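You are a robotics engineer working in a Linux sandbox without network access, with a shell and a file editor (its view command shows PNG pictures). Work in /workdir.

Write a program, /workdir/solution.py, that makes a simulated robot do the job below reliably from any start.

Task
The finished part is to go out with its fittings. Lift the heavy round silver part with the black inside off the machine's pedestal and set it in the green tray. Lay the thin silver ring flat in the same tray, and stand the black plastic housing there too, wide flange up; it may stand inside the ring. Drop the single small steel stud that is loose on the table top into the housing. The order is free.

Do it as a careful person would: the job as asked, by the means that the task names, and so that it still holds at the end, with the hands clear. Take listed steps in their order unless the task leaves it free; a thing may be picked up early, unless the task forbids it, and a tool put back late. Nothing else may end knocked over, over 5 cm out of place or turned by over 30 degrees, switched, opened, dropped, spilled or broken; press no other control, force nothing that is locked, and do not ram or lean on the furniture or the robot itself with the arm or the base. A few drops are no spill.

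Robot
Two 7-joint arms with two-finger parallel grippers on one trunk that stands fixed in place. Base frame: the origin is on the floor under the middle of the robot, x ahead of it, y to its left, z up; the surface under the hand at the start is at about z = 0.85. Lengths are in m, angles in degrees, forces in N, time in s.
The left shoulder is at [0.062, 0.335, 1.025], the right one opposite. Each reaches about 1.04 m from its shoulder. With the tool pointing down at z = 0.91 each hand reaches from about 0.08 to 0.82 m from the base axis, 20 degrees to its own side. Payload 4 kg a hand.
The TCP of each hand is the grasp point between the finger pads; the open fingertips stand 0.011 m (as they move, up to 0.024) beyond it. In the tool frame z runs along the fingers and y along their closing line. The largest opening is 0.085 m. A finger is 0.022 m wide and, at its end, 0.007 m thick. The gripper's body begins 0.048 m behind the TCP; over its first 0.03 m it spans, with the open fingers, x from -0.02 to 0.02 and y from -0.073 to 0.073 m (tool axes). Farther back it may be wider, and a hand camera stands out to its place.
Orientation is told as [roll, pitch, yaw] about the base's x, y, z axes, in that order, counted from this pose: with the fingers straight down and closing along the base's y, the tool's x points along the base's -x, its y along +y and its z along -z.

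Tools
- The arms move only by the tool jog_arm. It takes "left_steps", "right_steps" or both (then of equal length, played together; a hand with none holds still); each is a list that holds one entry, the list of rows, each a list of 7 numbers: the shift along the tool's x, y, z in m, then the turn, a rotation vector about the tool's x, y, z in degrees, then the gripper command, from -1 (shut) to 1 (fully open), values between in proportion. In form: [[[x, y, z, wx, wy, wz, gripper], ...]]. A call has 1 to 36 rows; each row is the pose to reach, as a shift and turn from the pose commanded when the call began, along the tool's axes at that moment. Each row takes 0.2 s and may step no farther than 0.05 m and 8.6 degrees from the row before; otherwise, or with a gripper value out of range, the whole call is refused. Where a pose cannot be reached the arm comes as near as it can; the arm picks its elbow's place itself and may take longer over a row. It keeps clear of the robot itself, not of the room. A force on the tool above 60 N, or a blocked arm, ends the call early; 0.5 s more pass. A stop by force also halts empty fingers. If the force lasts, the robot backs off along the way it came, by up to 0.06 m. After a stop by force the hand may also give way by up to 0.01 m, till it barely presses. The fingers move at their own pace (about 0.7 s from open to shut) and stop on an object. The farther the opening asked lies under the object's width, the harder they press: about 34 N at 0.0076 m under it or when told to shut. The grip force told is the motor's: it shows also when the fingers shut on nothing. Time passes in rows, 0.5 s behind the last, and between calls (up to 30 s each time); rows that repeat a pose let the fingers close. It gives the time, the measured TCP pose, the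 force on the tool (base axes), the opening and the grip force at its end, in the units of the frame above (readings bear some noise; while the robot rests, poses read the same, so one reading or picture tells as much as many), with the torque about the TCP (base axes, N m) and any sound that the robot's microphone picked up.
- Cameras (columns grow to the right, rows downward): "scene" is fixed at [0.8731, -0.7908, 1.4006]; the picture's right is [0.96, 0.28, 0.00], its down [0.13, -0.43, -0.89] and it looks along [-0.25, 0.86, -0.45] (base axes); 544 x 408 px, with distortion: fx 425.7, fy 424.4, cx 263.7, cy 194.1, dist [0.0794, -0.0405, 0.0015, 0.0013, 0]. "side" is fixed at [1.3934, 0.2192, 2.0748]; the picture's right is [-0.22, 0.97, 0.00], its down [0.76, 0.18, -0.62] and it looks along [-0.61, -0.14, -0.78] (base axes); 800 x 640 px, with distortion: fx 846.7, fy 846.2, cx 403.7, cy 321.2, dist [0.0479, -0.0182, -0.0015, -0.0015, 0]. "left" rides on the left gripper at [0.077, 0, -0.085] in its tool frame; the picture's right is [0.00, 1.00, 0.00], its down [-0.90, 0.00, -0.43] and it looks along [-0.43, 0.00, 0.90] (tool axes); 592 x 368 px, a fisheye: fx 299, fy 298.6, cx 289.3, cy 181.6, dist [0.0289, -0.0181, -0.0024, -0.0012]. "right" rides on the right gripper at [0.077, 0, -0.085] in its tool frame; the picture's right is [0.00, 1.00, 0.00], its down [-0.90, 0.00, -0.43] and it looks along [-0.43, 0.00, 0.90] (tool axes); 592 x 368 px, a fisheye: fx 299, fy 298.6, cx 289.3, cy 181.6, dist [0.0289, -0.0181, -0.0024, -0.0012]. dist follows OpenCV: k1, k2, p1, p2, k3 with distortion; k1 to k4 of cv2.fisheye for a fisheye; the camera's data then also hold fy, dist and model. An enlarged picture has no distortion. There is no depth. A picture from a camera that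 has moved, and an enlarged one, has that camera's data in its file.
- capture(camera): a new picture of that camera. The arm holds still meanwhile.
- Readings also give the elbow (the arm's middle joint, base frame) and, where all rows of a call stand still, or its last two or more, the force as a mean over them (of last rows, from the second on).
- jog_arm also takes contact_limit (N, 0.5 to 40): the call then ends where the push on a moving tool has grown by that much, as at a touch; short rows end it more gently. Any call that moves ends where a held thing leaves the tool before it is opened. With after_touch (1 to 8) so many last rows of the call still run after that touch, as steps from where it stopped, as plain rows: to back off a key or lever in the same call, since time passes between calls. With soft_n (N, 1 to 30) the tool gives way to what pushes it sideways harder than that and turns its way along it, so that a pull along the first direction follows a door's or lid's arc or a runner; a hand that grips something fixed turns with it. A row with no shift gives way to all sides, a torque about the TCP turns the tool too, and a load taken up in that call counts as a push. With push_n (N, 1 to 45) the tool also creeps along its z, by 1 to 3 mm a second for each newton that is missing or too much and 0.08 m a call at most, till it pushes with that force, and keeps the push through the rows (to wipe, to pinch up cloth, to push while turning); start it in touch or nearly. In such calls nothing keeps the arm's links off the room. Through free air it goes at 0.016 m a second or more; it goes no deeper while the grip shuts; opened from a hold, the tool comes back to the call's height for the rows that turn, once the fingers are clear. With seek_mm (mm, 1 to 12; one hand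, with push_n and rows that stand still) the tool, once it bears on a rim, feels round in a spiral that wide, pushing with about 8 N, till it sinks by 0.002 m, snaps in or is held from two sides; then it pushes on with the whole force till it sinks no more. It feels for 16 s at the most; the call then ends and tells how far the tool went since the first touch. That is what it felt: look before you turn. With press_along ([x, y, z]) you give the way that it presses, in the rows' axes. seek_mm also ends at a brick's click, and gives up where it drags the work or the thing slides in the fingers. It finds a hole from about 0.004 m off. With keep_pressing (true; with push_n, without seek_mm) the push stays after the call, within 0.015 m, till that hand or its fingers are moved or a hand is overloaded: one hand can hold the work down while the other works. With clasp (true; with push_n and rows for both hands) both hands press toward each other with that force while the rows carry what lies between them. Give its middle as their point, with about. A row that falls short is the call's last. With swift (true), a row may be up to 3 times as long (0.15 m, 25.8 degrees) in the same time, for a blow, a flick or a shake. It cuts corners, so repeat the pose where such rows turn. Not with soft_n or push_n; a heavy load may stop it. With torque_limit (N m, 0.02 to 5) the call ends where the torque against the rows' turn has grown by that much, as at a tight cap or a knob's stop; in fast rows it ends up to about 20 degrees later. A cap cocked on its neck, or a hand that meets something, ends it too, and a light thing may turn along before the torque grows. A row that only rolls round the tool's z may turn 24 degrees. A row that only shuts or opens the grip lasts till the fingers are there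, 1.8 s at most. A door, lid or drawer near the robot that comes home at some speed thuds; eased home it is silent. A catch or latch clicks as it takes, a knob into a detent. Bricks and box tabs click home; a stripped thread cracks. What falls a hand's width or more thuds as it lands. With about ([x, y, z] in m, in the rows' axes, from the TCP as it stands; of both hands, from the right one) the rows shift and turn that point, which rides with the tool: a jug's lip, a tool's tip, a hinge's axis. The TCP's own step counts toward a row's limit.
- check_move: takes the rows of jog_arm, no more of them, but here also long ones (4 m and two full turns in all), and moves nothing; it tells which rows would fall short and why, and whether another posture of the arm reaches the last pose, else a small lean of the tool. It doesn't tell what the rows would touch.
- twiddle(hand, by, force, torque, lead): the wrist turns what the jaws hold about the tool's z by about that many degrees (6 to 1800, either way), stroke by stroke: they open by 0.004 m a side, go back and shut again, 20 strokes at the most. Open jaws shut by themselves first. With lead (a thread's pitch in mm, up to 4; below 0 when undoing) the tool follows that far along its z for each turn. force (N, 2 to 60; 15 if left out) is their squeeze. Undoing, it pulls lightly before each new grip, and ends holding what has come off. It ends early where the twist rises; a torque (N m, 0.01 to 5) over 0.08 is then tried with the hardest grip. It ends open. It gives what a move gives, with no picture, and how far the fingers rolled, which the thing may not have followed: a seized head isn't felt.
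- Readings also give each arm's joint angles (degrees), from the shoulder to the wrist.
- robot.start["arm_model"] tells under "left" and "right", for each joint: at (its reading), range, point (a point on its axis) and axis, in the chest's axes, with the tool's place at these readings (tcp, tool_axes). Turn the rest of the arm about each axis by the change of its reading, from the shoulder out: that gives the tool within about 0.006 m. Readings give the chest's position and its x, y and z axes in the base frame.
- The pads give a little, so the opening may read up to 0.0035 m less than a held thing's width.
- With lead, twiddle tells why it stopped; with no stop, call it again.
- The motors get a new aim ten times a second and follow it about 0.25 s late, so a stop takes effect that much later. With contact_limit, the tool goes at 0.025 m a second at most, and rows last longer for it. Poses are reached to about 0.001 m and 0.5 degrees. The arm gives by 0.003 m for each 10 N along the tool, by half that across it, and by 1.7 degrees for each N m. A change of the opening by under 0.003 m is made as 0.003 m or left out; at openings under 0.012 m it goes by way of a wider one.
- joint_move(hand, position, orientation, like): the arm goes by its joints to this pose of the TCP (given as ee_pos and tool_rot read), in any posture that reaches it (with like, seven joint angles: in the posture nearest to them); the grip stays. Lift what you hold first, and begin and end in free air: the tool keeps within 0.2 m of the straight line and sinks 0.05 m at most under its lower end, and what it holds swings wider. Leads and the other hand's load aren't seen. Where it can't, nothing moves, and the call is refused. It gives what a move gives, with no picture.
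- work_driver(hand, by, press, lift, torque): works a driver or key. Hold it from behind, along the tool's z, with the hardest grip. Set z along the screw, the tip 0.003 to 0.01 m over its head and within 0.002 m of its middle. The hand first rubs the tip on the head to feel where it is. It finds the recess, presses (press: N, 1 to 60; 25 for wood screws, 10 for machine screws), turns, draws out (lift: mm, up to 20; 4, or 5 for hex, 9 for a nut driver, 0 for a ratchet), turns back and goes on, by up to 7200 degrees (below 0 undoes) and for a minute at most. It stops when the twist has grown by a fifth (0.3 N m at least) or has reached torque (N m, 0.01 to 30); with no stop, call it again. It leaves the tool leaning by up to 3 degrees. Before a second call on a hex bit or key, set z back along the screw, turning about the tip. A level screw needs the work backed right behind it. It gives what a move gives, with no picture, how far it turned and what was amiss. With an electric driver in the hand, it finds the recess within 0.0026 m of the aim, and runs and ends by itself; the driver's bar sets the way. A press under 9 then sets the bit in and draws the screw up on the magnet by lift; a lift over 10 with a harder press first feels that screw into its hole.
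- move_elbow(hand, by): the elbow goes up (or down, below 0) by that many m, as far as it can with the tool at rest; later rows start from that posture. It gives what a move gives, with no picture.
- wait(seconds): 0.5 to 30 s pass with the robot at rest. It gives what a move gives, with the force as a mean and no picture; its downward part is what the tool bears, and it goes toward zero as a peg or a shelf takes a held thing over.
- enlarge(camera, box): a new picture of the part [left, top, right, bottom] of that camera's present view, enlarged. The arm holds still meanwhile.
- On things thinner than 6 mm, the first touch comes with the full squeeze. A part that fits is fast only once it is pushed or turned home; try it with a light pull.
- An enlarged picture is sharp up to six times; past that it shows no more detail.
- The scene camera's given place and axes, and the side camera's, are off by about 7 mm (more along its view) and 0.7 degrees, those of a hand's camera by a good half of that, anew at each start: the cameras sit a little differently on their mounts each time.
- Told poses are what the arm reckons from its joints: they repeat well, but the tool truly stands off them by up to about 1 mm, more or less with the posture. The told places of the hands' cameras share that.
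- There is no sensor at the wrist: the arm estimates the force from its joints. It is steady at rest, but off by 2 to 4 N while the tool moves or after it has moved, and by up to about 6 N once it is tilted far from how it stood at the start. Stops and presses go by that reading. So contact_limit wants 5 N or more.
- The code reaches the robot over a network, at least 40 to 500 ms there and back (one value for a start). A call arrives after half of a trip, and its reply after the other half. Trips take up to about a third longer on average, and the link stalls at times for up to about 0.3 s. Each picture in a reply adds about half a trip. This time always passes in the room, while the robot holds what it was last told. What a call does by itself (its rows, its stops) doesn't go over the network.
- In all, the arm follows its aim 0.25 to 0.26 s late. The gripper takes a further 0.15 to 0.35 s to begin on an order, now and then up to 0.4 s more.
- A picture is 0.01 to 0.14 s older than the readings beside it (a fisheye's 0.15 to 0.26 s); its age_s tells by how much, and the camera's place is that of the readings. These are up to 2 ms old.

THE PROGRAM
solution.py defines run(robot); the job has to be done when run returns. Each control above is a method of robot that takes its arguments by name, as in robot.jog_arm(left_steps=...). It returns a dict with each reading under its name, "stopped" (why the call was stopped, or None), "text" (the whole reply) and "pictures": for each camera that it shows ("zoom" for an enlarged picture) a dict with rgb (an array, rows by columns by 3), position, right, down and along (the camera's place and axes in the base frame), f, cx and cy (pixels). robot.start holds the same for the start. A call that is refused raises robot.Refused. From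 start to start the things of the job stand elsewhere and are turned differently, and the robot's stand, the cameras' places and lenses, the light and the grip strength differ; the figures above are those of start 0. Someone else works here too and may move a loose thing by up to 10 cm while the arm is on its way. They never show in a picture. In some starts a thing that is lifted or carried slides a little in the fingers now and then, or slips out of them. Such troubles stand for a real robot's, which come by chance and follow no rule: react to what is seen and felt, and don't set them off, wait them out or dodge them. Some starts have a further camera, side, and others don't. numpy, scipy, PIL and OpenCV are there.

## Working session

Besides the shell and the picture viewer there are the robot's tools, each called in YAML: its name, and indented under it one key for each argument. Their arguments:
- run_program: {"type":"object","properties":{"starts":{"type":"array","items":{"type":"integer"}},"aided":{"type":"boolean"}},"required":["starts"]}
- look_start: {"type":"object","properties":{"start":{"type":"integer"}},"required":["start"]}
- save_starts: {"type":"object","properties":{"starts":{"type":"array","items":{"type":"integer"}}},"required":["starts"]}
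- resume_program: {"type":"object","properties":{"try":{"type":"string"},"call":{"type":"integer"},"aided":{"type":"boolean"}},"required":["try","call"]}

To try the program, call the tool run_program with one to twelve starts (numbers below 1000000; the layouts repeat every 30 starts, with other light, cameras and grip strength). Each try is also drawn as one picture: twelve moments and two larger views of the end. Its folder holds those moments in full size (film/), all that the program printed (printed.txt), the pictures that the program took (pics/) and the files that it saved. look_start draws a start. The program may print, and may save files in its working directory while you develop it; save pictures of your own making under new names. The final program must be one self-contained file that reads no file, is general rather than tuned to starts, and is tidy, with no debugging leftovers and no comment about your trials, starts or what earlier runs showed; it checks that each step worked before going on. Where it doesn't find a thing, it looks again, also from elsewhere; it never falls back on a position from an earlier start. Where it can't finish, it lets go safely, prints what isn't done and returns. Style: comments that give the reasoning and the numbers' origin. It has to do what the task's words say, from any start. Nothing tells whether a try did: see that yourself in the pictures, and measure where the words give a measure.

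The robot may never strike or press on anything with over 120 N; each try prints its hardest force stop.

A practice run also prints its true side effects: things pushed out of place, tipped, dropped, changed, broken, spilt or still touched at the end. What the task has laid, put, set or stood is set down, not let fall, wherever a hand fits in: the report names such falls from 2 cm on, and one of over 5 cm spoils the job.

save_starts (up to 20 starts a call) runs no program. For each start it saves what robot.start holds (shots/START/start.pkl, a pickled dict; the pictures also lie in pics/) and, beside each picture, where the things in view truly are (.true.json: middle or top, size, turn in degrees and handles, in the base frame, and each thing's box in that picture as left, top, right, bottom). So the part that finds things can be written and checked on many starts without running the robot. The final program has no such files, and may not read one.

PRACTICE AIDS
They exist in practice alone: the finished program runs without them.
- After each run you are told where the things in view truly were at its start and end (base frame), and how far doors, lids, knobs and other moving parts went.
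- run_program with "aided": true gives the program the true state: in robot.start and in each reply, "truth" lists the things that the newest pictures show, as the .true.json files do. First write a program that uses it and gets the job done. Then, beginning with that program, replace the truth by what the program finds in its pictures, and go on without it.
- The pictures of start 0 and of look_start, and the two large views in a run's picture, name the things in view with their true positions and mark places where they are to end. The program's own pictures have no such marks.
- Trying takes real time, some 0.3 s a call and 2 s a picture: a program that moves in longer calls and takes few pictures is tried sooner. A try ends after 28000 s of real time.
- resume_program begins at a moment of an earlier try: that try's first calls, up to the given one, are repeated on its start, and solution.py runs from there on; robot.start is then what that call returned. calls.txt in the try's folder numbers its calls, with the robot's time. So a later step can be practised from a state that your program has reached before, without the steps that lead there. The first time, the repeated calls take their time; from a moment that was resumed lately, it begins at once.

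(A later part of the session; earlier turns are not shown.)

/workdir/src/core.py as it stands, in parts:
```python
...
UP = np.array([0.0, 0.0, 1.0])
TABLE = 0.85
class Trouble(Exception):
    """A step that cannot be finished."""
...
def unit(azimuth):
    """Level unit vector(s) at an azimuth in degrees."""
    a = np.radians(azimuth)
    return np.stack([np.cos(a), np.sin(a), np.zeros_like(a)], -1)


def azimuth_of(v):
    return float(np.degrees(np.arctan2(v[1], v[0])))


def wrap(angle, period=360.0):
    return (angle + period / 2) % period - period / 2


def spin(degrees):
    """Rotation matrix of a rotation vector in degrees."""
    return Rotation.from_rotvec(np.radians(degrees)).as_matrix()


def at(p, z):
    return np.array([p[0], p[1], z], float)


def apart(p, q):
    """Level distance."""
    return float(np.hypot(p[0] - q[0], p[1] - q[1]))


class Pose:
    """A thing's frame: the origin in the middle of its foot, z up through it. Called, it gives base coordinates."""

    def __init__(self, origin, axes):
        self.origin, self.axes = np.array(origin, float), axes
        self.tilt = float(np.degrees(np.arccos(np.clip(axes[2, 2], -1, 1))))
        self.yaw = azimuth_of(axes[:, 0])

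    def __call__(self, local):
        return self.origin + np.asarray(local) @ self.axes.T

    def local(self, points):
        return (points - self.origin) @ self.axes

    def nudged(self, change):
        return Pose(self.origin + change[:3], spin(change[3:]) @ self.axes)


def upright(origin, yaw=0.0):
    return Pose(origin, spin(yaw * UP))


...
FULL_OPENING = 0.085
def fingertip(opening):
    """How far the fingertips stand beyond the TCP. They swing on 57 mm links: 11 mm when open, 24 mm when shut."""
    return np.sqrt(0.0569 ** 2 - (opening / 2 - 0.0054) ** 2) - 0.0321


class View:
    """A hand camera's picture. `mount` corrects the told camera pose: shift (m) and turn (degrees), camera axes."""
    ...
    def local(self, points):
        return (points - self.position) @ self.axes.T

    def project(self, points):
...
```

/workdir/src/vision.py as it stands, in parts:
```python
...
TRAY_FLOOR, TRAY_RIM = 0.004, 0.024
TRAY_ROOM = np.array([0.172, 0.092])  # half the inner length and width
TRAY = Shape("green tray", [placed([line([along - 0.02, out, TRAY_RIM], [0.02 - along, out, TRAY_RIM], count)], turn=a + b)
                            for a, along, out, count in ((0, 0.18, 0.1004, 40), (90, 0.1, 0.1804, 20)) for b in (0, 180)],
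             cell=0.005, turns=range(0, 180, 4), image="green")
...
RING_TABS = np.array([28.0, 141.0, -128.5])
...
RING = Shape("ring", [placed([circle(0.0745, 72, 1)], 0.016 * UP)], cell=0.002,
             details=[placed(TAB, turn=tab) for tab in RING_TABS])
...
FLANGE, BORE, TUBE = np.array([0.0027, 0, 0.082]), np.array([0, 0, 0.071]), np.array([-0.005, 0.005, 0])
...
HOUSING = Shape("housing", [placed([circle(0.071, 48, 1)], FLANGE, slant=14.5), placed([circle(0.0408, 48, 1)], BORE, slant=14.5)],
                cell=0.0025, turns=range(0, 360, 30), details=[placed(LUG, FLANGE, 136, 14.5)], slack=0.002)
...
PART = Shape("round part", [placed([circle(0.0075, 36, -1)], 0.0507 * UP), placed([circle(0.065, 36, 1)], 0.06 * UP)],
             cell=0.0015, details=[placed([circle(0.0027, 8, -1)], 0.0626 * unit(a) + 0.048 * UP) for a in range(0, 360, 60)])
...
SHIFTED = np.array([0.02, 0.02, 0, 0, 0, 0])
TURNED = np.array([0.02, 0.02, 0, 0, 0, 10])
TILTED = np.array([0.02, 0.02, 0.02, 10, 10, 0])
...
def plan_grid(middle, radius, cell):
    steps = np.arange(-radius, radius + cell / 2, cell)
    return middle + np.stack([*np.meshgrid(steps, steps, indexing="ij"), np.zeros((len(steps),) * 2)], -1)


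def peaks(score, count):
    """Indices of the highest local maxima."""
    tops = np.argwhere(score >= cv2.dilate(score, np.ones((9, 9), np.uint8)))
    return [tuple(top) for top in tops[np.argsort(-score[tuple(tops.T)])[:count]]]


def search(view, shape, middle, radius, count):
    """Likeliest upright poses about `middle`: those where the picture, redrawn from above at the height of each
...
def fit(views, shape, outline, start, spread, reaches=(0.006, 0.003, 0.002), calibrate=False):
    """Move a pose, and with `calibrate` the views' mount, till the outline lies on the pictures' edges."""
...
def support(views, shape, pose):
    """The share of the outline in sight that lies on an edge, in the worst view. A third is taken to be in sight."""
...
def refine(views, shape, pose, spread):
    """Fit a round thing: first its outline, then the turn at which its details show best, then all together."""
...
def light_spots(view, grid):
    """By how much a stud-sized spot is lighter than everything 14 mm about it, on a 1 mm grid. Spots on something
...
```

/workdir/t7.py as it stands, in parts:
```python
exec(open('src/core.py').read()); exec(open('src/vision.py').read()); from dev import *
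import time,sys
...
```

```bash
cd /workdir && python3 - <<'E'
import re
s=open('src/core.py').read()
s=s.replace('''    def nudged(self, change):
        return Pose(self.origin + change[:3], spin(change[3:]) @ self.axes)
''','''    def __matmul__(self, inner):
        return Pose(self(inner.origin), self.axes @ inner.axes)

    def inverse(self):
        return Pose(self.local(np.zeros(3)), self.axes.T)

    def nudged(self, change):
        return Pose(self.origin + change[:3], spin(change[3:]) @ self.axes)

    def moved_to(self, origin):
        return Pose(origin, self.axes)

    def raised(self, by):
        return Pose(self.origin + by * UP, self.axes)
''')
s=s.replace('''"""A thing's frame: the origin in the middle of its foot, z up through it. Called, it gives base coordinates."""''','''"""A frame; called, it gives base coordinates. A thing's origin is the middle of its foot, a hand's is its TCP."""''')
open('src/core.py','w').write(s)
E
cat > src/arm.py <<'E'
# ---------------------------------------------------------------------------------------------------- arms

TOOL_DOWN = np.diag([-1.0, 1.0, -1.0])  # tool axes at the orientation [0, 0, 0]
WRIST_BACK = 0.3095                     # from the TCP to the wrist's middle
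# The machine's nozzle hangs down to z = 1.295 from x = 0.61 on, so a wrist that is high stays nearer than this.
WRIST_AHEAD = 0.47
CLEAR_HEIGHT = 1.0                      # TCP height at which the fingers clear the housing, the tallest loose thing


def tool(roll, lean=0.0, toward=None):
    """Tool axes with the camera on the side `roll` and the fingers leaned from straight down toward `toward`."""
    toward = roll if toward is None else toward
    return spin(lean * unit(toward - 90)) @ spin((roll - 180) * UP) @ TOOL_DOWN


def wrist_of(hand):
    return hand([0, 0, -WRIST_BACK])


class Arm:
    """One arm, moved by poses in the base frame, with its hand camera."""

    def __init__(self, robot, side):
        self.robot, self.side = robot, side
        self.outward = 1 if side == "left" else -1
        # The last joint turns the camera from the robot's side (180) by way of the inner side to the far one.
        self.rolls = 180 + 90 * self.outward, 180 + 180 * self.outward
        self.mid_roll = 180 + 140 * self.outward
        self.mount = np.zeros(6)
        self.opening = FULL_OPENING
        self.read(robot.start)
        self.aim = self.hand

    def read(self, reply):
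        turn = Rotation.from_euler("xyz", reply[self.side + "_tool_rot"], degrees=True)
        self.hand = Pose(reply[self.side + "_ee_pos"], turn.as_matrix() @ TOOL_DOWN)
        self.width = float(reply[self.side + "_grip_width"])

    def lean_and_roll(self, axes):
        """Split an orientation into the fingers' lean (a rotation vector) and the camera's side (an azimuth)."""
        pivot = np.cross(-UP, axes[:, 2])
        lean = pivot / max(np.linalg.norm(pivot), 1e-9) * np.degrees(np.arccos(np.clip(-axes[2, 2], -1, 1)))
        return lean, self.mid_roll + wrap(azimuth_of(spin(-lean) @ axes[:, 0]) - self.mid_roll)

    def move(self, *waypoints, step=0.04, turn=7.5, touch=None):
        """Go straight from pose to pose, by `step` and `turn` a row. False if stopped or out of reach."""
        poses = []
        for a, b in zip((self.aim, *waypoints), waypoints):
            (lean_a, roll_a), (lean_b, roll_b) = self.lean_and_roll(a.axes), self.lean_and_roll(b.axes)
            angle = np.linalg.norm(lean_b - lean_a) + abs(roll_b - roll_a)
            count = int(np.ceil(max(np.linalg.norm(b.origin - a.origin) / step, angle / turn) - 1e-3))
            poses += [Pose(a.origin + s * (b.origin - a.origin),
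                           spin(lean_a + s * (lean_b - lean_a)) @ tool(roll_a + s * (roll_b - roll_a)))
                      for s in np.linspace(0, 1, count + 1)[1:]]
        rows = min(36, int(170 / turn))  # a call stays under half a turn, beyond which a rotation vector flips
        return all(self.play(poses[i:i + rows], touch) for i in range(0, len(poses), rows))

    def play(self, poses, touch=None):
        grip = float(np.clip(2 * self.opening / FULL_OPENING - 1, -1, 1))
        rows = [[*self.aim.local(pose.origin).tolist(),
                 *Rotation.from_matrix(self.aim.axes.T @ pose.axes).as_rotvec(degrees=True).tolist(), grip] for pose in poses]
        limit = {} if touch is None else {"contact_limit": touch}
        reply = self.robot.jog_arm(**{self.side + "_steps": [rows]}, **limit)
        self.read(reply)
        # After a stop or a row out of reach the robot counts on from where the tool is, not from the row.
        if reply["stopped"] or "out of reach" in reply["text"]:
            self.aim = self.hand
            return not reply["stopped"] and np.linalg.norm(self.hand.origin - poses[-1].origin) < 0.003
        self.aim = poses[-1]
        return True

    def travel(self, goal):
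        """Take an empty hand to a pose: out from under the nozzle, up, across, down, and in again."""
        start, end = (hand.nudged([-max(wrist_of(hand)[0] - WRIST_AHEAD, 0), 0, 0, 0, 0, 0]) for hand in (self.aim, goal))
        up, over = (hand.moved_to(at(hand.origin, max(hand.origin[2], CLEAR_HEIGHT))) for hand in (start, end))
        return self.move(start, up, over, end, goal)

    def lower(self, goal, touch):
        """Feel down to a pose; gives how far above it the hand was stopped."""
        self.move(goal, step=0.004, touch=touch)
        return self.hand.origin[2] - goal.origin[2]

    def jaws(self, opening):
        self.opening = opening
        self.play([self.aim] * 3)

    def swing_elbow(self, by):
        self.read(self.robot.move_elbow(hand=self.side, by=by))

    def stand_by(self):
        """Wait high up on the arm's own side, with the tray in view."""
        self.opening = FULL_OPENING
        self.travel(Pose([0.33, 0.36 * self.outward, 1.17], tool(180, 20, toward=-90 * self.outward)))

    def look(self):
        """A picture once the arm is still: it is 0.2 s older than the pose that it is labelled with."""
        self.read(self.robot.wait(seconds=0.5))
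        return View(self.robot.capture(camera=self.side)["pictures"][self.side], self.mount, self.width)

    def look_at(self, point, roll, distance):
        """A picture with the fingers aimed at `point`; they lean as needed to keep the wrist in free room."""
        out = np.clip(point[1] * self.outward, -0.08, 0.42)
        way = at(point, 0) - [np.clip(point[0], 0.25, WRIST_AHEAD), out * self.outward, 0]
        lean = np.degrees(np.arcsin(min(np.linalg.norm(way) / (distance + WRIST_BACK), 0.5)))
        axes = tool(roll, lean, toward=azimuth_of(way))
        self.opening = FULL_OPENING
        self.travel(Pose(point - distance * axes[:, 2], axes))
        return self.look()

    def zoom(self, view, point, radius):
        """The ball about `point`, enlarged from the present view."""
        reach = view.focal[0] * radius / np.linalg.norm(point - view.position)
        size = np.array(view.rgb.shape[1::-1]) - 1
        middle = np.clip(view.project(point), 20, size - 20)
        box = np.r_[np.maximum(middle - reach, 0), np.minimum(middle + reach, size)]
        reply = self.robot.enlarge(camera=self.side, box=[int(b) for b in box])
        return View(reply["pictures"]["zoom"], self.mount, self.width)


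E
cat > src/job.py <<'E'
# ---------------------------------------------------------------------------------------------------- the job

ATTEMPTS = 5
FAR, NEAR = 0.27, 0.16  # from the TCP to what is looked at
# The tray is 0.344 long inside; ring (0.168) and part (0.15) share it with the housing standing in the ring.
RING_RADIUS, PART_RADIUS = 0.084, 0.075
RING_PLACE = np.array([0.082, 0, TRAY_FLOOR])
PEDESTAL = 0.962
HUB = 0.04 * UP         # where the fingers hold the part's hub


def best_sighting(view, shape, middle, radius, spread):
    """The thing's pose in one picture, or None."""
    poses = [refine([view], shape, pose, spread) for pose in search(view, shape, middle, radius, 3)]
    pose = max(poses, key=lambda pose: support([view], shape, pose))
    note("sighting", shape.name, pose, [round(support([view], shape, p), 2) for p in poses])
    return pose if support([view], shape, pose) > 0.45 else None


def tray_in(view, middle):
    """The tray's pose in one picture, with its x toward the robot's left, or None."""
    tray = fit([view], TRAY, TRAY.whole, search(view, TRAY, at(middle, TABLE), 0.22, 1)[0], TURNED, (0.012, 0.006, 0.003))
    return upright(tray.origin, tray.yaw % 180) if support([view], TRAY, tray) > 0.3 else None


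def unmoved(view, shape, pose):
    seen = fit([view], shape, shape.whole, pose, SHIFTED)
    note("unmoved", shape.name, seen, round(support([view], shape, seen), 2), round(apart(seen.origin, pose.origin), 4))
    return apart(seen.origin, pose.origin) < 0.005 and support([view], shape, seen) > 0.4


class Job:
    def __init__(self, robot):
        self.right, self.left = Arm(robot, "right"), Arm(robot, "left")
        self.tray = None
        self.poses = {}

    def other(self, arm):
        return self.left if arm is self.right else self.right

    # ------------------------------------------------------------------------------------------------ the tray

    def calibrate(self, arm):
        """Find the tray and how the hand's camera sits, from three views at different turns and heights."""
        self.other(arm).stand_by()
        for spot in ([0.36, 0], [0.36, 0.12 * arm.outward], [0.44, -0.08 * arm.outward]):
            views = [arm.look_at(at(spot, TABLE + TRAY_RIM), 180, FAR)]
            tray = tray_in(views[0], spot)
            if tray is None:
                continue
            views.append(arm.look_at(tray([-0.12, 0, TRAY_RIM]), arm.rolls[0], 0.09))
            views.append(arm.look_at(tray([0, -0.02, TRAY_RIM]), arm.rolls[1], FAR))
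            tray = fit(views, TRAY, TRAY.whole, tray, TURNED, (0.016, 0.008, 0.004, 0.002, 0.002), calibrate=True)
            note("calibrated", TRAY.name, tray, views[0].mount, support(views, TRAY, tray))
            if support(views, TRAY, tray) > 0.75:
                arm.mount, self.tray = views[0].mount, tray
                return
        raise Trouble("the green tray was not found")

    def watch_tray(self, arm):
        """Follow the tray if it has been moved. The view is from afar, so small differences are left alone."""
        tray = tray_in(arm.look(), self.tray.origin)
        note("watch", TRAY.name, tray)
        if tray and max(apart(tray([x, 0, 0]), self.tray([x, 0, 0])) for x in (-0.1, 0.1)) > 0.005:
            self.tray = tray

    def wall_distance(self, points):
        """Level distance from the middle of the tray's 8 mm wall; below zero inside."""
        beyond = np.abs(self.tray.local(points)[..., :2]) - (TRAY_ROOM + 0.004)
        return np.linalg.norm(np.maximum(beyond, 0), axis=-1) + np.minimum(beyond.max(-1), 0)

    def floor_under(self, point):
        return TABLE + TRAY_FLOOR * (self.wall_distance(point) < 0)

    def squeeze(self, hand, opening):
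        """By how much the fingertips come nearer than 4 mm to the tray's wall."""
        corners = [[x, side * (opening / 2 + y), fingertip(opening)] for x in (-0.011, 0.011) for y in (0, 0.008) for side in (-1, 1)]
        return max(0.008 - np.abs(self.wall_distance(hand(corners))).min(), 0)

    def in_tray(self, pose, radius):
        return pose.tilt == 0 and self.wall_distance(pose.origin) < -radius

    # ------------------------------------------------------------------------------------------------ finding

    def measure(self, arm, shape, pose):
        """A thing's pose from two enlarged views a quarter turn apart, or None. Nearly level counts as level."""
        middle = pose(shape.middle)
        views = [arm.zoom(arm.look_at(middle, roll, NEAR), middle, 0.11) for roll in arm.rolls]
        pose = refine(views, shape, refine(views, shape, pose, TILTED), TILTED)
        floor = self.floor_under(pose.origin)
        note("measured", shape.name, pose, support(views, shape, pose))
        if support(views, shape, pose) < 0.55:
            return None
        if pose.tilt < 4 and pose.origin[2] < floor + 0.007:
            return fit(views, shape, shape.whole, upright(at(pose(shape.middle), floor), pose.yaw), SHIFTED)
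        return pose

    def find(self, arm, shape, spots):
        """Look where the thing was last, then about the spots, each from two sides."""
        last = [self.poses[shape].origin] if shape in self.poses else []
        for spot in last + spots:
            for roll in arm.rolls[::-1]:
                view = arm.look_at(at(spot, TABLE) + shape.middle, roll, FAR)
                pose = best_sighting(view, shape, at(spot, TABLE), 0.22, TILTED)
                pose = pose and self.measure(arm, shape, pose)
                if pose:
                    self.poses[shape] = pose
                    return pose
        raise Trouble(f"the {shape.name} was not found")

    # ------------------------------------------------------------------------------------------------ handling

    def grasp(self, arm, hand, opening, hover, widths, still_there):
        """Come down to the pose `hand` and shut. False, with the fingers open and clear, if the thing is not held."""
        arm.opening = opening
        if not (arm.travel(hand.raised(hover)) and still_there(arm.look())):
            return False
        if arm.lower(hand, touch=7) < 0.005:
            arm.jaws(0)
            if widths[0] < arm.width < widths[1]:
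                return True
            arm.jaws(opening)
        arm.move(hand.raised(hover), step=0.01)
        return False

    def carry(self, arm, *hands):
        """Move gently with a thing in the fingers. False if it is gone."""
        held = arm.width
        return arm.move(*hands, step=0.015, turn=4) and arm.width > held / 2

    def let_go(self, arm, opening, rise):
        arm.jaws(opening)
        arm.move(arm.aim.raised(rise), step=0.01)

    # ------------------------------------------------------------------------------------------------ ring

    def ring_grip(self, side):
        """Across the wall, right down to its foot and leaning out like the domed wall: so the ring hangs level."""
        axes = tool(side - 90, 11, toward=side)
        return Pose(0.079 * unit(side) + 0.003 * UP - fingertip(0.025) * axes[:, 2], axes)

    def lay_ring(self):
        arm = self.right
        self.left.stand_by()
        for _ in range(ATTEMPTS):
            ring = self.find(arm, RING, [[0.58, -0.18], [0.42, -0.33], self.tray.origin])
            self.watch_tray(self.left)
            if self.in_tray(ring, RING_RADIUS - 0.002) and self.tray.local(ring.origin)[0] > RING_PLACE[0] - 0.007:
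                return

            # The side toward the robot keeps the hand off the machine; tabs and the tray's wall are in the way.
            def cost(way):
                on_tab = np.abs(wrap(way - ring.yaw - RING_TABS)).min() < 20
                return abs(way - 195) + 1000 * on_tab + 2e4 * self.squeeze(ring @ self.ring_grip(way - ring.yaw), 0.025)

            side = min(range(100, 276, 3), key=cost) - ring.yaw
            grip = self.ring_grip(side)
            if not self.grasp(arm, ring @ grip, 0.025, 0.036, (0.004, 0.013), lambda view: unmoved(view, RING, ring)):
                continue

            # In the tray the outer finger has room only toward the middle.
            def goal():
                return upright(self.tray(RING_PLACE), min(self.tray.yaw + 160, 270) - side)

            height = TABLE + TRAY_RIM + 0.012
            lifted = upright(at(ring.origin, height), ring.yaw)
            beside = goal().moved_to([goal().origin[0], min(ring.origin[1], goal().origin[1]), height])
            held = self.carry(arm, lifted @ grip) and self.carry(arm, beside @ grip, goal().raised(0.032) @ grip)
            if held:
                self.watch_tray(self.left)
                held = self.carry(arm, goal().raised(0.032) @ grip)
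            if held:
                arm.lower(goal() @ grip, touch=8)
            self.poses[RING] = arm.hand @ grip.inverse()
            self.let_go(arm, 0.025, 0.036)
        raise Trouble("the ring does not lie in the tray")

    # ------------------------------------------------------------------------------------------------ housing

    def stand_housing(self):
        arm = self.left
        self.right.stand_by()
        for _ in range(ATTEMPTS):
            housing = self.find(arm, HOUSING, [[0.40, 0.32], self.tray.origin, [0.35, 0.48]])
            self.watch_tray(self.right)
            if self.in_tray(housing, 0.04) and self.tray.local(housing.origin)[0] > RING_PLACE[0] - 0.008:
                return
            # One finger in the bore, one outside the rim, where the flange runs level across them.
            roll = 180 + housing.yaw % 180
            grip = Pose([0, -0.053, 0.065], tool(roll - housing.yaw))
            if not self.grasp(arm, housing @ grip, 0.06, 0.075, (0.025, 0.05), lambda view: unmoved(view, HOUSING, housing)):
                continue
            # Its lug would stand in the part's way, so it is turned off the tray's middle.
            turn = min((t for t in np.arange(180, 360, 5) - roll if abs(wrap(housing.yaw + 136 + t - self.tray.yaw)) < 115), key=abs)

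            def goal():
                return upright(self.tray(RING_PLACE + [0.005, 0, 0]), housing.yaw + turn)

            lifted = upright(at(housing.origin, TABLE + 0.046), housing.yaw)
            held = self.carry(arm, lifted @ grip) and self.carry(arm, goal().raised(0.042) @ grip)
            if held:
                self.watch_tray(self.right)
                held = self.carry(arm, goal().raised(0.042) @ grip)
            if held:
                arm.lower(goal() @ grip, touch=8)
            self.poses[HOUSING] = arm.hand @ grip.inverse()
            self.let_go(arm, 0.06, 0.075)
        raise Trouble("the housing does not stand in the tray")

    # ------------------------------------------------------------------------------------------------ stud

    def find_stud(self, spots):
        """The stud's head: a light spot that two close views agree on, and that stands off the surface."""
        arm = self.right
        for spot in spots:
            for roll in arm.rolls:
                grid = plan_grid(at(spot, TABLE + 0.012), 0.25, 0.001)
                score = light_spots(arm.look_at(at(spot, TABLE), roll, FAR), grid)
                score[np.abs(self.wall_distance(grid)) < 0.008] = 0
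                score[np.linalg.norm(self.tray.local(grid)[..., :2] - RING_PLACE[:2], axis=-1) < 0.11] = 0
                for peak in peaks(score, 2):
                    note("spot", STUD_NAME, upright(grid[peak]), score[peak])
                    head = self.measure_stud(grid[peak]) if score[peak] > 0.15 else None
                    if head is not None:
                        return head
        raise Trouble("the stud was not found")

    def measure_stud(self, guess):
        arm, floor = self.right, self.floor_under(guess)
        views = [arm.zoom(arm.look_at(guess, roll, 0.13), guess, 0.05) for roll in arm.rolls]
        found = []
        for height in np.arange(-0.004, 0.03, 0.002):
            grid = plan_grid(at(guess, floor + height), 0.04, 0.001)
            score = np.sqrt(np.prod([np.maximum(light_spots(view, grid), 0) for view in views], 0))
            found += [(score[peak], grid[peak]) for peak in peaks(score, 1)]
        score, head = max(found, key=lambda f: f[0])
        note("stud", STUD_NAME, upright(head), score)
        return head if score > 0.15 and 0.003 < head[2] - floor < 0.025 else None

    def drop_stud(self):
        arm = self.right
        self.left.stand_by()
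        spots = [[0.42, -0.28], [0.42, -0.48], [0.52, -0.12], self.tray([-0.09, 0, 0])]
        for _ in range(ATTEMPTS):
            head = self.find_stud(spots)
            hands = [Pose(at(head, self.floor_under(head) + 0.0265), tool(roll)) for roll in (90, 0, 45, 135)]
            hand = min(hands, key=lambda hand: self.squeeze(hand, 0.035))

            def still_there(view):
                return light_spots(view, plan_grid(head, 0.025, 0.001))[21:30, 21:30].max() > 0.1

            if not self.grasp(arm, hand, 0.035, 0.036, (0.004, 0.024), still_there):
                continue
            # It is carried low as far as it can be, so that it would not bounce away if it slipped.
            housing = self.poses[HOUSING]
            beside = hand.moved_to(at(housing.origin - 0.17 * self.tray.axes[:, 0], TABLE + 0.06))
            above = hand.moved_to(at(housing(TUBE / 2), CLEAR_HEIGHT))
            if self.carry(arm, hand.moved_to(at(head, TABLE + 0.06)), beside, beside.moved_to(at(beside.origin, CLEAR_HEIGHT)), above):
                unmoved(arm.look(), HOUSING, housing)
                inside = above.moved_to(at(above.origin, housing(BORE)[2] - 0.004))
                dropped = arm.lower(inside, touch=7) < 0.015 and arm.width > 0.004
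                if dropped:
                    arm.jaws(0.028)
                arm.move(above, step=0.01)
                if dropped:
                    return
            spots = [arm.hand.origin] + spots
        raise Trouble("the stud is not in the housing")

    # ------------------------------------------------------------------------------------------------ part

    def look_at_pedestal(self, part):
        """The part's pose from close by."""
        arm = self.right
        arm.move(Pose(at(part.origin - [0.11, 0, 0], 1.08), tool(-5, 47)))
        view = arm.look()
        part = best_sighting(view, PART, part.origin, 0.06, SHIFTED)
        return part and refine([arm.zoom(view, part(PART.middle), 0.1)], PART, part, SHIFTED)

    def fetch_part(self):
        arm = self.right
        arm.opening = FULL_OPENING
        arm.travel(Pose([0.45, -0.12, 1.12], tool(0, 10)))
        arm.move(Pose([0.72, -0.12, 1.10], tool(0, 65)))
        part = best_sighting(arm.look(), PART, np.array([0.95, -0.13, PEDESTAL]), 0.15, SHIFTED)
        part = self.look_at_pedestal(part)
        note("pedestal", PART.name, part)
        pedestal = part.origin
        arm.jaws(0.069)
        arm.swing_elbow(-0.17)
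        if part.origin[0] > 0.955:
            axes = tool(-12, 52)
            hand = Pose(at(part.origin + 0.0645 * unit(-102) - 0.006 * unit(-12), 1.0), axes)
            arm.jaws(0.03)
            arm.move(hand.raised(0.045), step=0.02)
            arm.lower(hand, touch=8)
            arm.jaws(0)
            arm.move(arm.aim.nudged([-0.048, 0, 0, 0, 0, 0]), step=0.004, touch=30)
            self.let_go(arm, 0.03, 0.045)
            arm.opening = 0.069
            part = self.look_at_pedestal(part.nudged([-0.048, 0, 0, 0, 0, 0]))
            note("pedestal", PART.name, part)
        way = azimuth_of(part.origin - [0.0625, -0.335, 0]) - 18
        hand = Pose(at(part.origin - 0.0064 * unit(way), 1.0), tool(way, 47))
        arm.move(hand.raised(0.045), step=0.02)
        arm.lower(hand, touch=8)
        arm.jaws(0)
        grip = part.inverse() @ arm.hand
        start = arm.hand.origin[2]
        arm.move(arm.aim.raised(0.01), step=0.004)
        while arm.aim.origin[0] > 0.75:
            arm.move(arm.aim.moved_to(at(arm.aim.origin - [0.02, 0.002, 0], min(arm.hand.origin[2] + 0.012, start + 0.03))), step=0.006)
        high = Pose(at(pedestal - [0.30, 0.02, 0], start + 0.03), tool(30, 47))
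        self.carry(arm, high)
        arm.swing_elbow(0.25)
        grip = self.part_in_hand(grip)
        self.carry(arm, high.raised(TABLE + 0.046 - (high @ grip.inverse()).origin[2]))
        return grip

    def part_in_hand(self, grip):
        arm = self.right
        view = arm.look()
        expected = arm.hand @ grip.inverse()
        views = [arm.zoom(view, expected(PART.middle), 0.09)]
        part = refine(views, PART, refine(views, PART, expected, TILTED), TILTED)
        note("in hand", PART.name, part, support(views, PART, part))
        return part.inverse() @ arm.hand

    def set_part(self):
        arm = self.right
        grip = self.fetch_part()
        place = self.tray([-0.089, 0, TRAY_FLOOR])
        way = np.degrees(np.arccos((place[0] - 0.42) / 0.226))
        axes = tool(way, 47)

        def hand_for(spot):
            hub = (Pose([0, 0, 0], axes) @ grip.inverse())(HUB)
            return Pose(spot + HUB - hub, axes)

        self.carry(arm, hand_for(self.tray([-0.105, 0, 0.046])))
        self.watch_tray(self.left)
        grip = self.part_in_hand(grip)
        self.carry(arm, hand_for(place + 0.042 * UP))
        arm.lower(hand_for(place), touch=22)
        self.let_go(arm, 0.072, 0.06)
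        self.poses[PART] = upright(place)
        self.find(arm, PART, [])


def run(robot):
    job = Job(robot)
    try:
        job.calibrate(job.left)
        job.calibrate(job.right)
        job.lay_ring()
        job.stand_housing()
        job.drop_stud()
        job.set_part()
    except Trouble as trouble:
        print("Not done:", trouble)
    job.right.stand_by()
E
cat > debug.py <<'E'


# ---- development hooks
STUD_NAME="stud"
np.set_printoptions(precision=4,suppress=True,linewidth=220)
TRUTH={}; NOW=[0.0]
NAMES={'green tray':'outfeed tray','ring':'bezel ring','housing':'plastic housing','round part':'round part','stud':'spare stud'}
def _t(t): return f"[{t['centre'][0]:.3f},{t['centre'][1]:.3f},{t['centre'][2]:.3f}] t{t.get('tilt')} y{t.get('yaw')}"
def note(tag,name,pose,*more):
    t=TRUTH.get(NAMES[name])
    print(f"{NOW[0]:6.1f} {tag} {name}:",pose and f"{pose.origin} t{pose.tilt:.1f} y{pose.yaw:.1f}",*[np.round(m,4) for m in more],'| true',t and _t(t))
class Spy:
    def __init__(s,robot): s.robot=robot; s.start=robot.start; s.Refused=robot.Refused; s.n=0; s.take(robot.start)
    def take(s,r):
        NOW[0]=r.get('time_s',NOW[0])
        for t in r.get('truth',[]) or []:
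            if 'centre' in t and t['name'] in NAMES.values() and 'size' in t: TRUTH[t['name']]=t
    def __getattr__(s,name):
        def call(**kw):
            r=getattr(s.robot,name)(**kw); s.n+=1; s.take(r)
            if name in ('jog_arm','move_elbow'):
                side=kw.get('hand') or ('left' if 'left_steps' in kw else 'right')
                shut=name=='jog_arm' and kw[side+'_steps'][0][0][6]<-0.9
                oor='out of reach' in r['text']
                if shut or r['stopped'] or oor or name=='move_elbow' or 'sound' in r['text'].lower():
                    extra=[l for l in r['text'].split('\n') if 'sound' in l.lower() or 'out of reach' in l]
                    print(f"{NOW[0]:6.1f}   #{s.n} {side[0]} {np.array(r[side+'_ee_pos'])} {r[side+'_tool_rot']} w{r[side+'_grip_width']} g{r[side+'_grip_force']} F{r[side+'_force']}",(r['stopped'] or '')[:90],[e[:150] for e in extra] or '', r[side+'_joint angles'] if oor or name=='move_elbow' else '')
            return r
        return call
_run=run
def run(robot): _run(Spy(robot))
E
cat > mk.sh <<'E'
#!/bin/bash
cat src/core.py src/vision.py src/arm.py src/job.py "$@" > solution.py; python3 -m py_compile solution.py
E
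./mk.sh debug.py
```

```text
(no output)
```

run_program:
  starts: [4]
  aided: true

```text
start 4: the program ran to its end; ended at 283 s after 193 calls; force stops 0; side effects: none; picture: runs/019_start4/film.png
truly, at the start (base frame, m): round part middle [0.93, -0.135, 0.992], turned -90.0 degrees; outfeed tray top [0.408, 0.0, 0.854], turned -90.0 degrees; bezel ring middle [0.647, -0.072, 0.865], turned -7.0 degrees; plastic housing middle [0.345, 0.314, 0.9], turned -172.0 degrees; spare stud middle [0.3, -0.283, 0.86], turned 157.0 degrees; outfeed tray middle [0.408, 0.0, 0.862], turned -90.0 degrees
truly, at the end (base frame, m): round part middle [0.93, -0.135, 0.992], turned -90.0 degrees; outfeed tray top [0.399, -0.001, 0.854], turned -92.0 degrees; bezel ring middle [0.59, -0.069, 0.865], turned 19.0 degrees; plastic housing middle [0.345, 0.314, 0.9], turned -172.0 degrees; spare stud middle [0.3, -0.283, 0.86], turned 157.0 degrees
truly, parts that move: first chain link turns from -4 (shut) to 46 (open) degrees: 1.5 at the start, 1.5 to 1.5 on the way, 1.5 at the end; second chain link turns from -4 (shut) to 46 (open) degrees: -1.7 at the start, -1.7 to -1.7 on the way, -1.7 at the end; ninth chain link turns from -4 (shut) to 46 (open) degrees: 0 at the start, 0 to 0 on the way, 0 at the end; eighth chain link turns from -4 (shut) to 46 (open) degrees: 0 at the start, 0 to 0 on the way, 0 at the end; tenth chain link turns from -4 (shut) to 46 (open) degrees: 0 at the start, 0 to 0 on the way, 0 at the end; third chain link turns from -4 (shut) to 46 (open) degrees: 44.4 at the start, 44.4 to 44.4 on the way, 44.4 at the end; seventh chain link turns from -4 (shut) to 46 (open) degrees: -0 at the start, -0 to -0 on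 the way, -0 at the end; eleventh chain link turns from -4 (shut) to 46 (open) degrees: -0 at the start, -0 to -0 on the way, -0 at the end
.8 sighting ring: [ 0.5858 -0.0716  0.8528] t2.3 y-76.1 [0.81 0.38 0.16] | true [0.588,-0.069,0.865] t0 y14.0
 168.2 measured ring: [ 0.5867 -0.0701  0.8498] t1.8 y14.5 0.5625 | true [0.588,-0.069,0.865] t0 y14.0
 170.0 watch green tray: [0.3998 0.0041 0.85  ] t0.0 y88.3 | true [0.399,-0.001,0.862] t0 y-92.0
 178.1 unmoved ring: [ 0.5858 -0.0683  0.85  ] t0.0 y14.5 0.45 0.0019 | true [0.588,-0.069,0.865] t0 y14.0
 182.5   #124 r [ 0.5264 -0.111   0.8761] [-11.6, 0.2, -52.7] w0.0087 g41.1 F[1.1, -4.2, 2.5]   
 183.7   #125 r [ 0.5273 -0.1105  0.907 ] [-11.8, 0.0, -52.4] w0.0103 g40.8 F[4.6, -0.1, -7.3]   
 185.6   #126 r [ 0.5238 -0.1097  0.9083] [-2.3, -6.9, -41.6] w0.0118 g41.0 F[9.0, -2.6, -5.5] stopped in row 6 (right hand): the arm was blocked; the commanded pose is now the measured  
 196.4 sighting ring: [ 0.5888 -0.0699  0.852 ] t0.8 y19.2 [0.84 0.23 0.32] | true [0.590,-0.069,0.865] t0 y19.0
 205.7 measured ring: [ 0.5881 -0.0701  0.8501] t0.8 y19.0 0.7604 | true [0.590,-0.069,0.865] t0 y19.0
 207.3 watch green tray: [0.4    0.0041 0.85  ] t0.0 y88.3 | true [0.399,-0.001,0.862] t0 y-92.0
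 215.4 unmoved ring: [ 0.587  -0.0696  0.85  ] t0.0 y19.0 0.47 0.0013 | true [0.590,-0.069,0.865] t0 y19.0
 219.8   #148 r [ 0.5289 -0.1134  0.8779] [-11.3, 0.1, -52.6] w0.0084 g40.8 F[7.6, 1.1, -0.9]   
 221.1   #149 r [ 0.5297 -0.1109  0.9105] [-11.4, -0.1, -52.7] w0.0103 g40.6 F[12.7, 3.7, -7.8]   
 222.8   #150 r [ 0.5251 -0.1095  0.9105] [-2.4, -5.9, -41.0] w0.0118 g41.0 F[5.9, -0.8, -3.8] stopped in row 6 (right hand): the arm was blocked; the commanded pose is now the measured  
 233.2 sighting ring: [ 0.5891 -0.07    0.852 ] t1.3 y19.7 [0.83 0.23 0.19] | true [0.590,-0.069,0.865] t0 y19.0
 242.6 measured ring: [ 0.5884 -0.0713  0.8499] t0.7 y20.0 0.3125 | true [0.590,-0.069,0.865] t0 y19.0
 247.6 sighting ring: [ 0.588  -0.0681  0.8529] t1.8 y19.7 [0.84 0.29 0.25] | true [0.590,-0.069,0.865] t0 y19.0
 255.0 measured ring: [ 0.5888 -0.0708  0.85  ] t0.8 y19.9 0.4375 | true [0.590,-0.069,0.865] t0 y19.0
 258.1 sighting ring: [ 0.5875 -0.0724  0.8524] t1.8 y20.0 [0.85 0.3  0.28] | true [0.590,-0.069,0.865] t0 y19.0
 267.5 measured ring: [ 0.5883 -0.0709  0.8498] t0.3 y19.8 0.5521 | true [0.590,-0.069,0.865] t0 y19.0
 269.3 watch green tray: [0.3998 0.0041 0.85  ] t0.0 y88.2 | true [0.399,-0.001,0.862] t0 y-92.0
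 277.5 unmoved ring: [ 0.5872 -0.0696  0.85  ] t0.0 y19.8 0.35 0.0016 | true [0.590,-0.069,0.865] t0 y19.0
Not done: the ring does not lie in the tray
```

```bash
cd /workdir && head -42 runs/019_start4/printed.txt | cut -c1-230; ls runs/019_start4/film
```

```text
  15.6 calibrated green tray: [ 0.4082 -0.0002  0.85  ] t0.0 y89.5 [ 0.0049  0.0007 -0.0084  0.0851  0.8062 -0.0764] 0.45 | true [0.408,0.000,0.862] t0 y-90.0
  32.7 calibrated green tray: [ 0.4085 -0.0002  0.85  ] t0.0 y90.1 [ 0.001  -0.0004 -0.0088  0.2201  0.2223  0.3489] 1.0 | true [0.408,0.000,0.862] t0 y-90.0
  53.2 calibrated green tray: [ 0.4071 -0.0008  0.85  ] t0.0 y90.6 [ 0.0015 -0.0002  0.006   0.315  -0.0481  1.0783] 1.0 | true [0.408,0.000,0.862] t0 y-90.0
  56.4 sighting ring: [ 0.6436 -0.0751  0.8534] t2.1 y76.2 [0.8  0.29 0.13] | true [0.647,-0.072,0.865] t0 y-7.0
  66.1 measured ring: [ 0.6443 -0.0737  0.851 ] t1.6 y-5.8 0.5625 | true [0.647,-0.072,0.865] t0 y-7.0
  68.0 watch green tray: [0.4081 0.0042 0.85  ] t0.0 y90.1 | true [0.408,0.000,0.862] t0 y-90.0
  76.1 unmoved ring: [ 0.6443 -0.0724  0.85  ] t0.0 y-5.8 0.56 0.0016 | true [0.647,-0.072,0.865] t0 y-7.0
  80.5   #50 r [ 0.5723 -0.094   0.8767] [-11.6, 0.0, -73.7] w0.008 g40.7 F[-1.2, 0.9, -0.2]   
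  81.8   #51 r [ 0.5723 -0.0907  0.9095] [-11.7, -0.1, -73.5] w0.008 g40.6 F[3.8, 6.1, -10.6]   
  84.5   #52 r [ 0.5259 -0.112   0.9142] [-1.2, -6.1, -47.3] w0.0072 g40.7 F[0.0, -8.0, -2.5] stopped in row 11 (right hand): the arm was blocked; the commanded pose is now the measure  
  94.5 sighting ring: [ 0.5872 -0.0693  0.8515] t2.8 y14.0 [0.86 0.25 0.28] | true [0.588,-0.069,0.865] t0 y14.0
 103.9 measured ring: [ 0.5869 -0.0699  0.8497] t2.8 y14.6 0.5312 | true [0.588,-0.069,0.865] t0 y14.0
 108.7 sighting ring: [ 0.5861 -0.0679  0.8518] t1.0 y13.9 [0.86 0.25 0.25] | true [0.588,-0.069,0.865] t0 y14.0
 116.1 measured ring: [ 0.5869 -0.0696  0.8499] t2.2 y14.6 0.6146 | true [0.588,-0.069,0.865] t0 y14.0
 117.9 watch green tray: [ 0.3997 -0.0009  0.85  ] t0.0 y88.3 | true [0.399,-0.001,0.862] t0 y-92.0
 126.1 unmoved ring: [ 0.5855 -0.069   0.85  ] t0.0 y14.6 0.39 0.0014 | true [0.588,-0.069,0.865] t0 y14.0
 133.9 sighting ring: [ 0.587  -0.0694  0.8518] t1.2 y14.0 [0.86 0.22 0.22] | true [0.588,-0.069,0.865] t0 y14.0
 143.3 measured ring: [ 0.5865 -0.0699  0.8498] t1.1 y14.5 0.4167 | true [0.588,-0.069,0.865] t0 y14.0
 148.3 sighting ring: [ 0.586  -0.0679  0.8526] t1.3 y13.9 [0.82 0.19 0.21] | true [0.588,-0.069,0.865] t0 y14.0
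 155.7 measured ring: [ 0.5867 -0.07    0.8494] t0.8 y14.5 0.4479 | true [0.588,-0.069,0.865] t0 y14.0
 158.8 sighting ring: [ 0.5858 -0.0716  0.8528] t2.3 y-76.1 [0.81 0.38 0.16] | true [0.588,-0.069,0.865] t0 y14.0
 168.2 measured ring: [ 0.5867 -0.0701  0.8498] t1.8 y14.5 0.5625 | true [0.588,-0.069,0.865] t0 y14.0
 170.0 watch green tray: [0.3998 0.0041 0.85  ] t0.0 y88.3 | true [0.399,-0.001,0.862] t0 y-92.0
 178.1 unmoved ring: [ 0.5858 -0.0683  0.85  ] t0.0 y14.5 0.45 0.0019 | true [0.588,-0.069,0.865] t0 y14.0
 182.5   #124 r [ 0.5264 -0.111   0.8761] [-11.6, 0.2, -52.7] w0.0087 g41.1 F[1.1, -4.2, 2.5]   
 183.7   #125 r [ 0.5273 -0.1105  0.907 ] [-11.8, 0.0, -52.4] w0.0103 g40.8 F[4.6, -0.1, -7.3]   
 185.6   #126 r [ 0.5238 -0.1097  0.9083] [-2.3, -6.9, -41.6] w0.0118 g41.0 F[9.0, -2.6, -5.5] stopped in row 6 (right hand): the arm was blocked; the commanded pose is now the measured  
 196.4 sighting ring: [ 0.5888 -0.0699  0.852 ] t0.8 y19.2 [0.84 0.23 0.32] | true [0.590,-0.069,0.865] t0 y19.0
 205.7 measured ring: [ 0.5881 -0.0701  0.8501] t0.8 y19.0 0.7604 | true [0.590,-0.069,0.865] t0 y19.0
 207.3 watch green tray: [0.4    0.0041 0.85  ] t0.0 y88.3 | true [0.399,-0.001,0.862] t0 y-92.0
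 215.4 unmoved ring: [ 0.587  -0.0696  0.85  ] t0.0 y19.0 0.47 0.0013 | true [0.590,-0.069,0.865] t0 y19.0
 219.8   #148 r [ 0.5289 -0.1134  0.8779] [-11.3, 0.1, -52.6] w0.0084 g40.8 F[7.6, 1.1, -0.9]   
 221.1   #149 r [ 0.5297 -0.1109  0.9105] [-11.4, -0.1, -52.7] w0.0103 g40.6 F[12.7, 3.7, -7.8]   
 222.8   #150 r [ 0.5251 -0.1095  0.9105] [-2.4, -5.9, -41.0] w0.0118 g41.0 F[5.9, -0.8, -3.8] stopped in row 6 (right hand): the arm was blocked; the commanded pose is now the measured  
 233.2 sighting ring: [ 0.5891 -0.07    0.852 ] t1.3 y19.7 [0.83 0.23 0.19] | true [0.590,-0.069,0.865] t0 y19.0
 242.6 measured ring: [ 0.5884 -0.0713  0.8499] t0.7 y20.0 0.3125 | true [0.590,-0.069,0.865] t0 y19.0
 247.6 sighting ring: [ 0.588  -0.0681  0.8529] t1.8 y19.7 [0.84 0.29 0.25] | true [0.590,-0.069,0.865] t0 y19.0
 255.0 measured ring: [ 0.5888 -0.0708  0.85  ] t0.8 y19.9 0.4375 | true [0.590,-0.069,0.865] t0 y19.0
 258.1 sighting ring: [ 0.5875 -0.0724  0.8524] t1.8 y20.0 [0.85 0.3  0.28] | true [0.590,-0.069,0.865] t0 y19.0
 267.5 measured ring: [ 0.5883 -0.0709  0.8498] t0.3 y19.8 0.5521 | true [0.590,-0.069,0.865] t0 y19.0
 269.3 watch green tray: [0.3998 0.0041 0.85  ] t0.0 y88.2 | true [0.399,-0.001,0.862] t0 y-92.0
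 277.5 unmoved ring: [ 0.5872 -0.0696  0.85  ] t0.0 y19.8 0.35 0.0016 | true [0.590,-0.069,0.865] t0 y19.0
00_0s.png
01_21s.png
02_38s.png
03_61s.png
04_79s.png
05_99s.png
06_123s.png
07_147s.png
08_175s.png
09_207s.png
10_246s.png
11_283s.png
```

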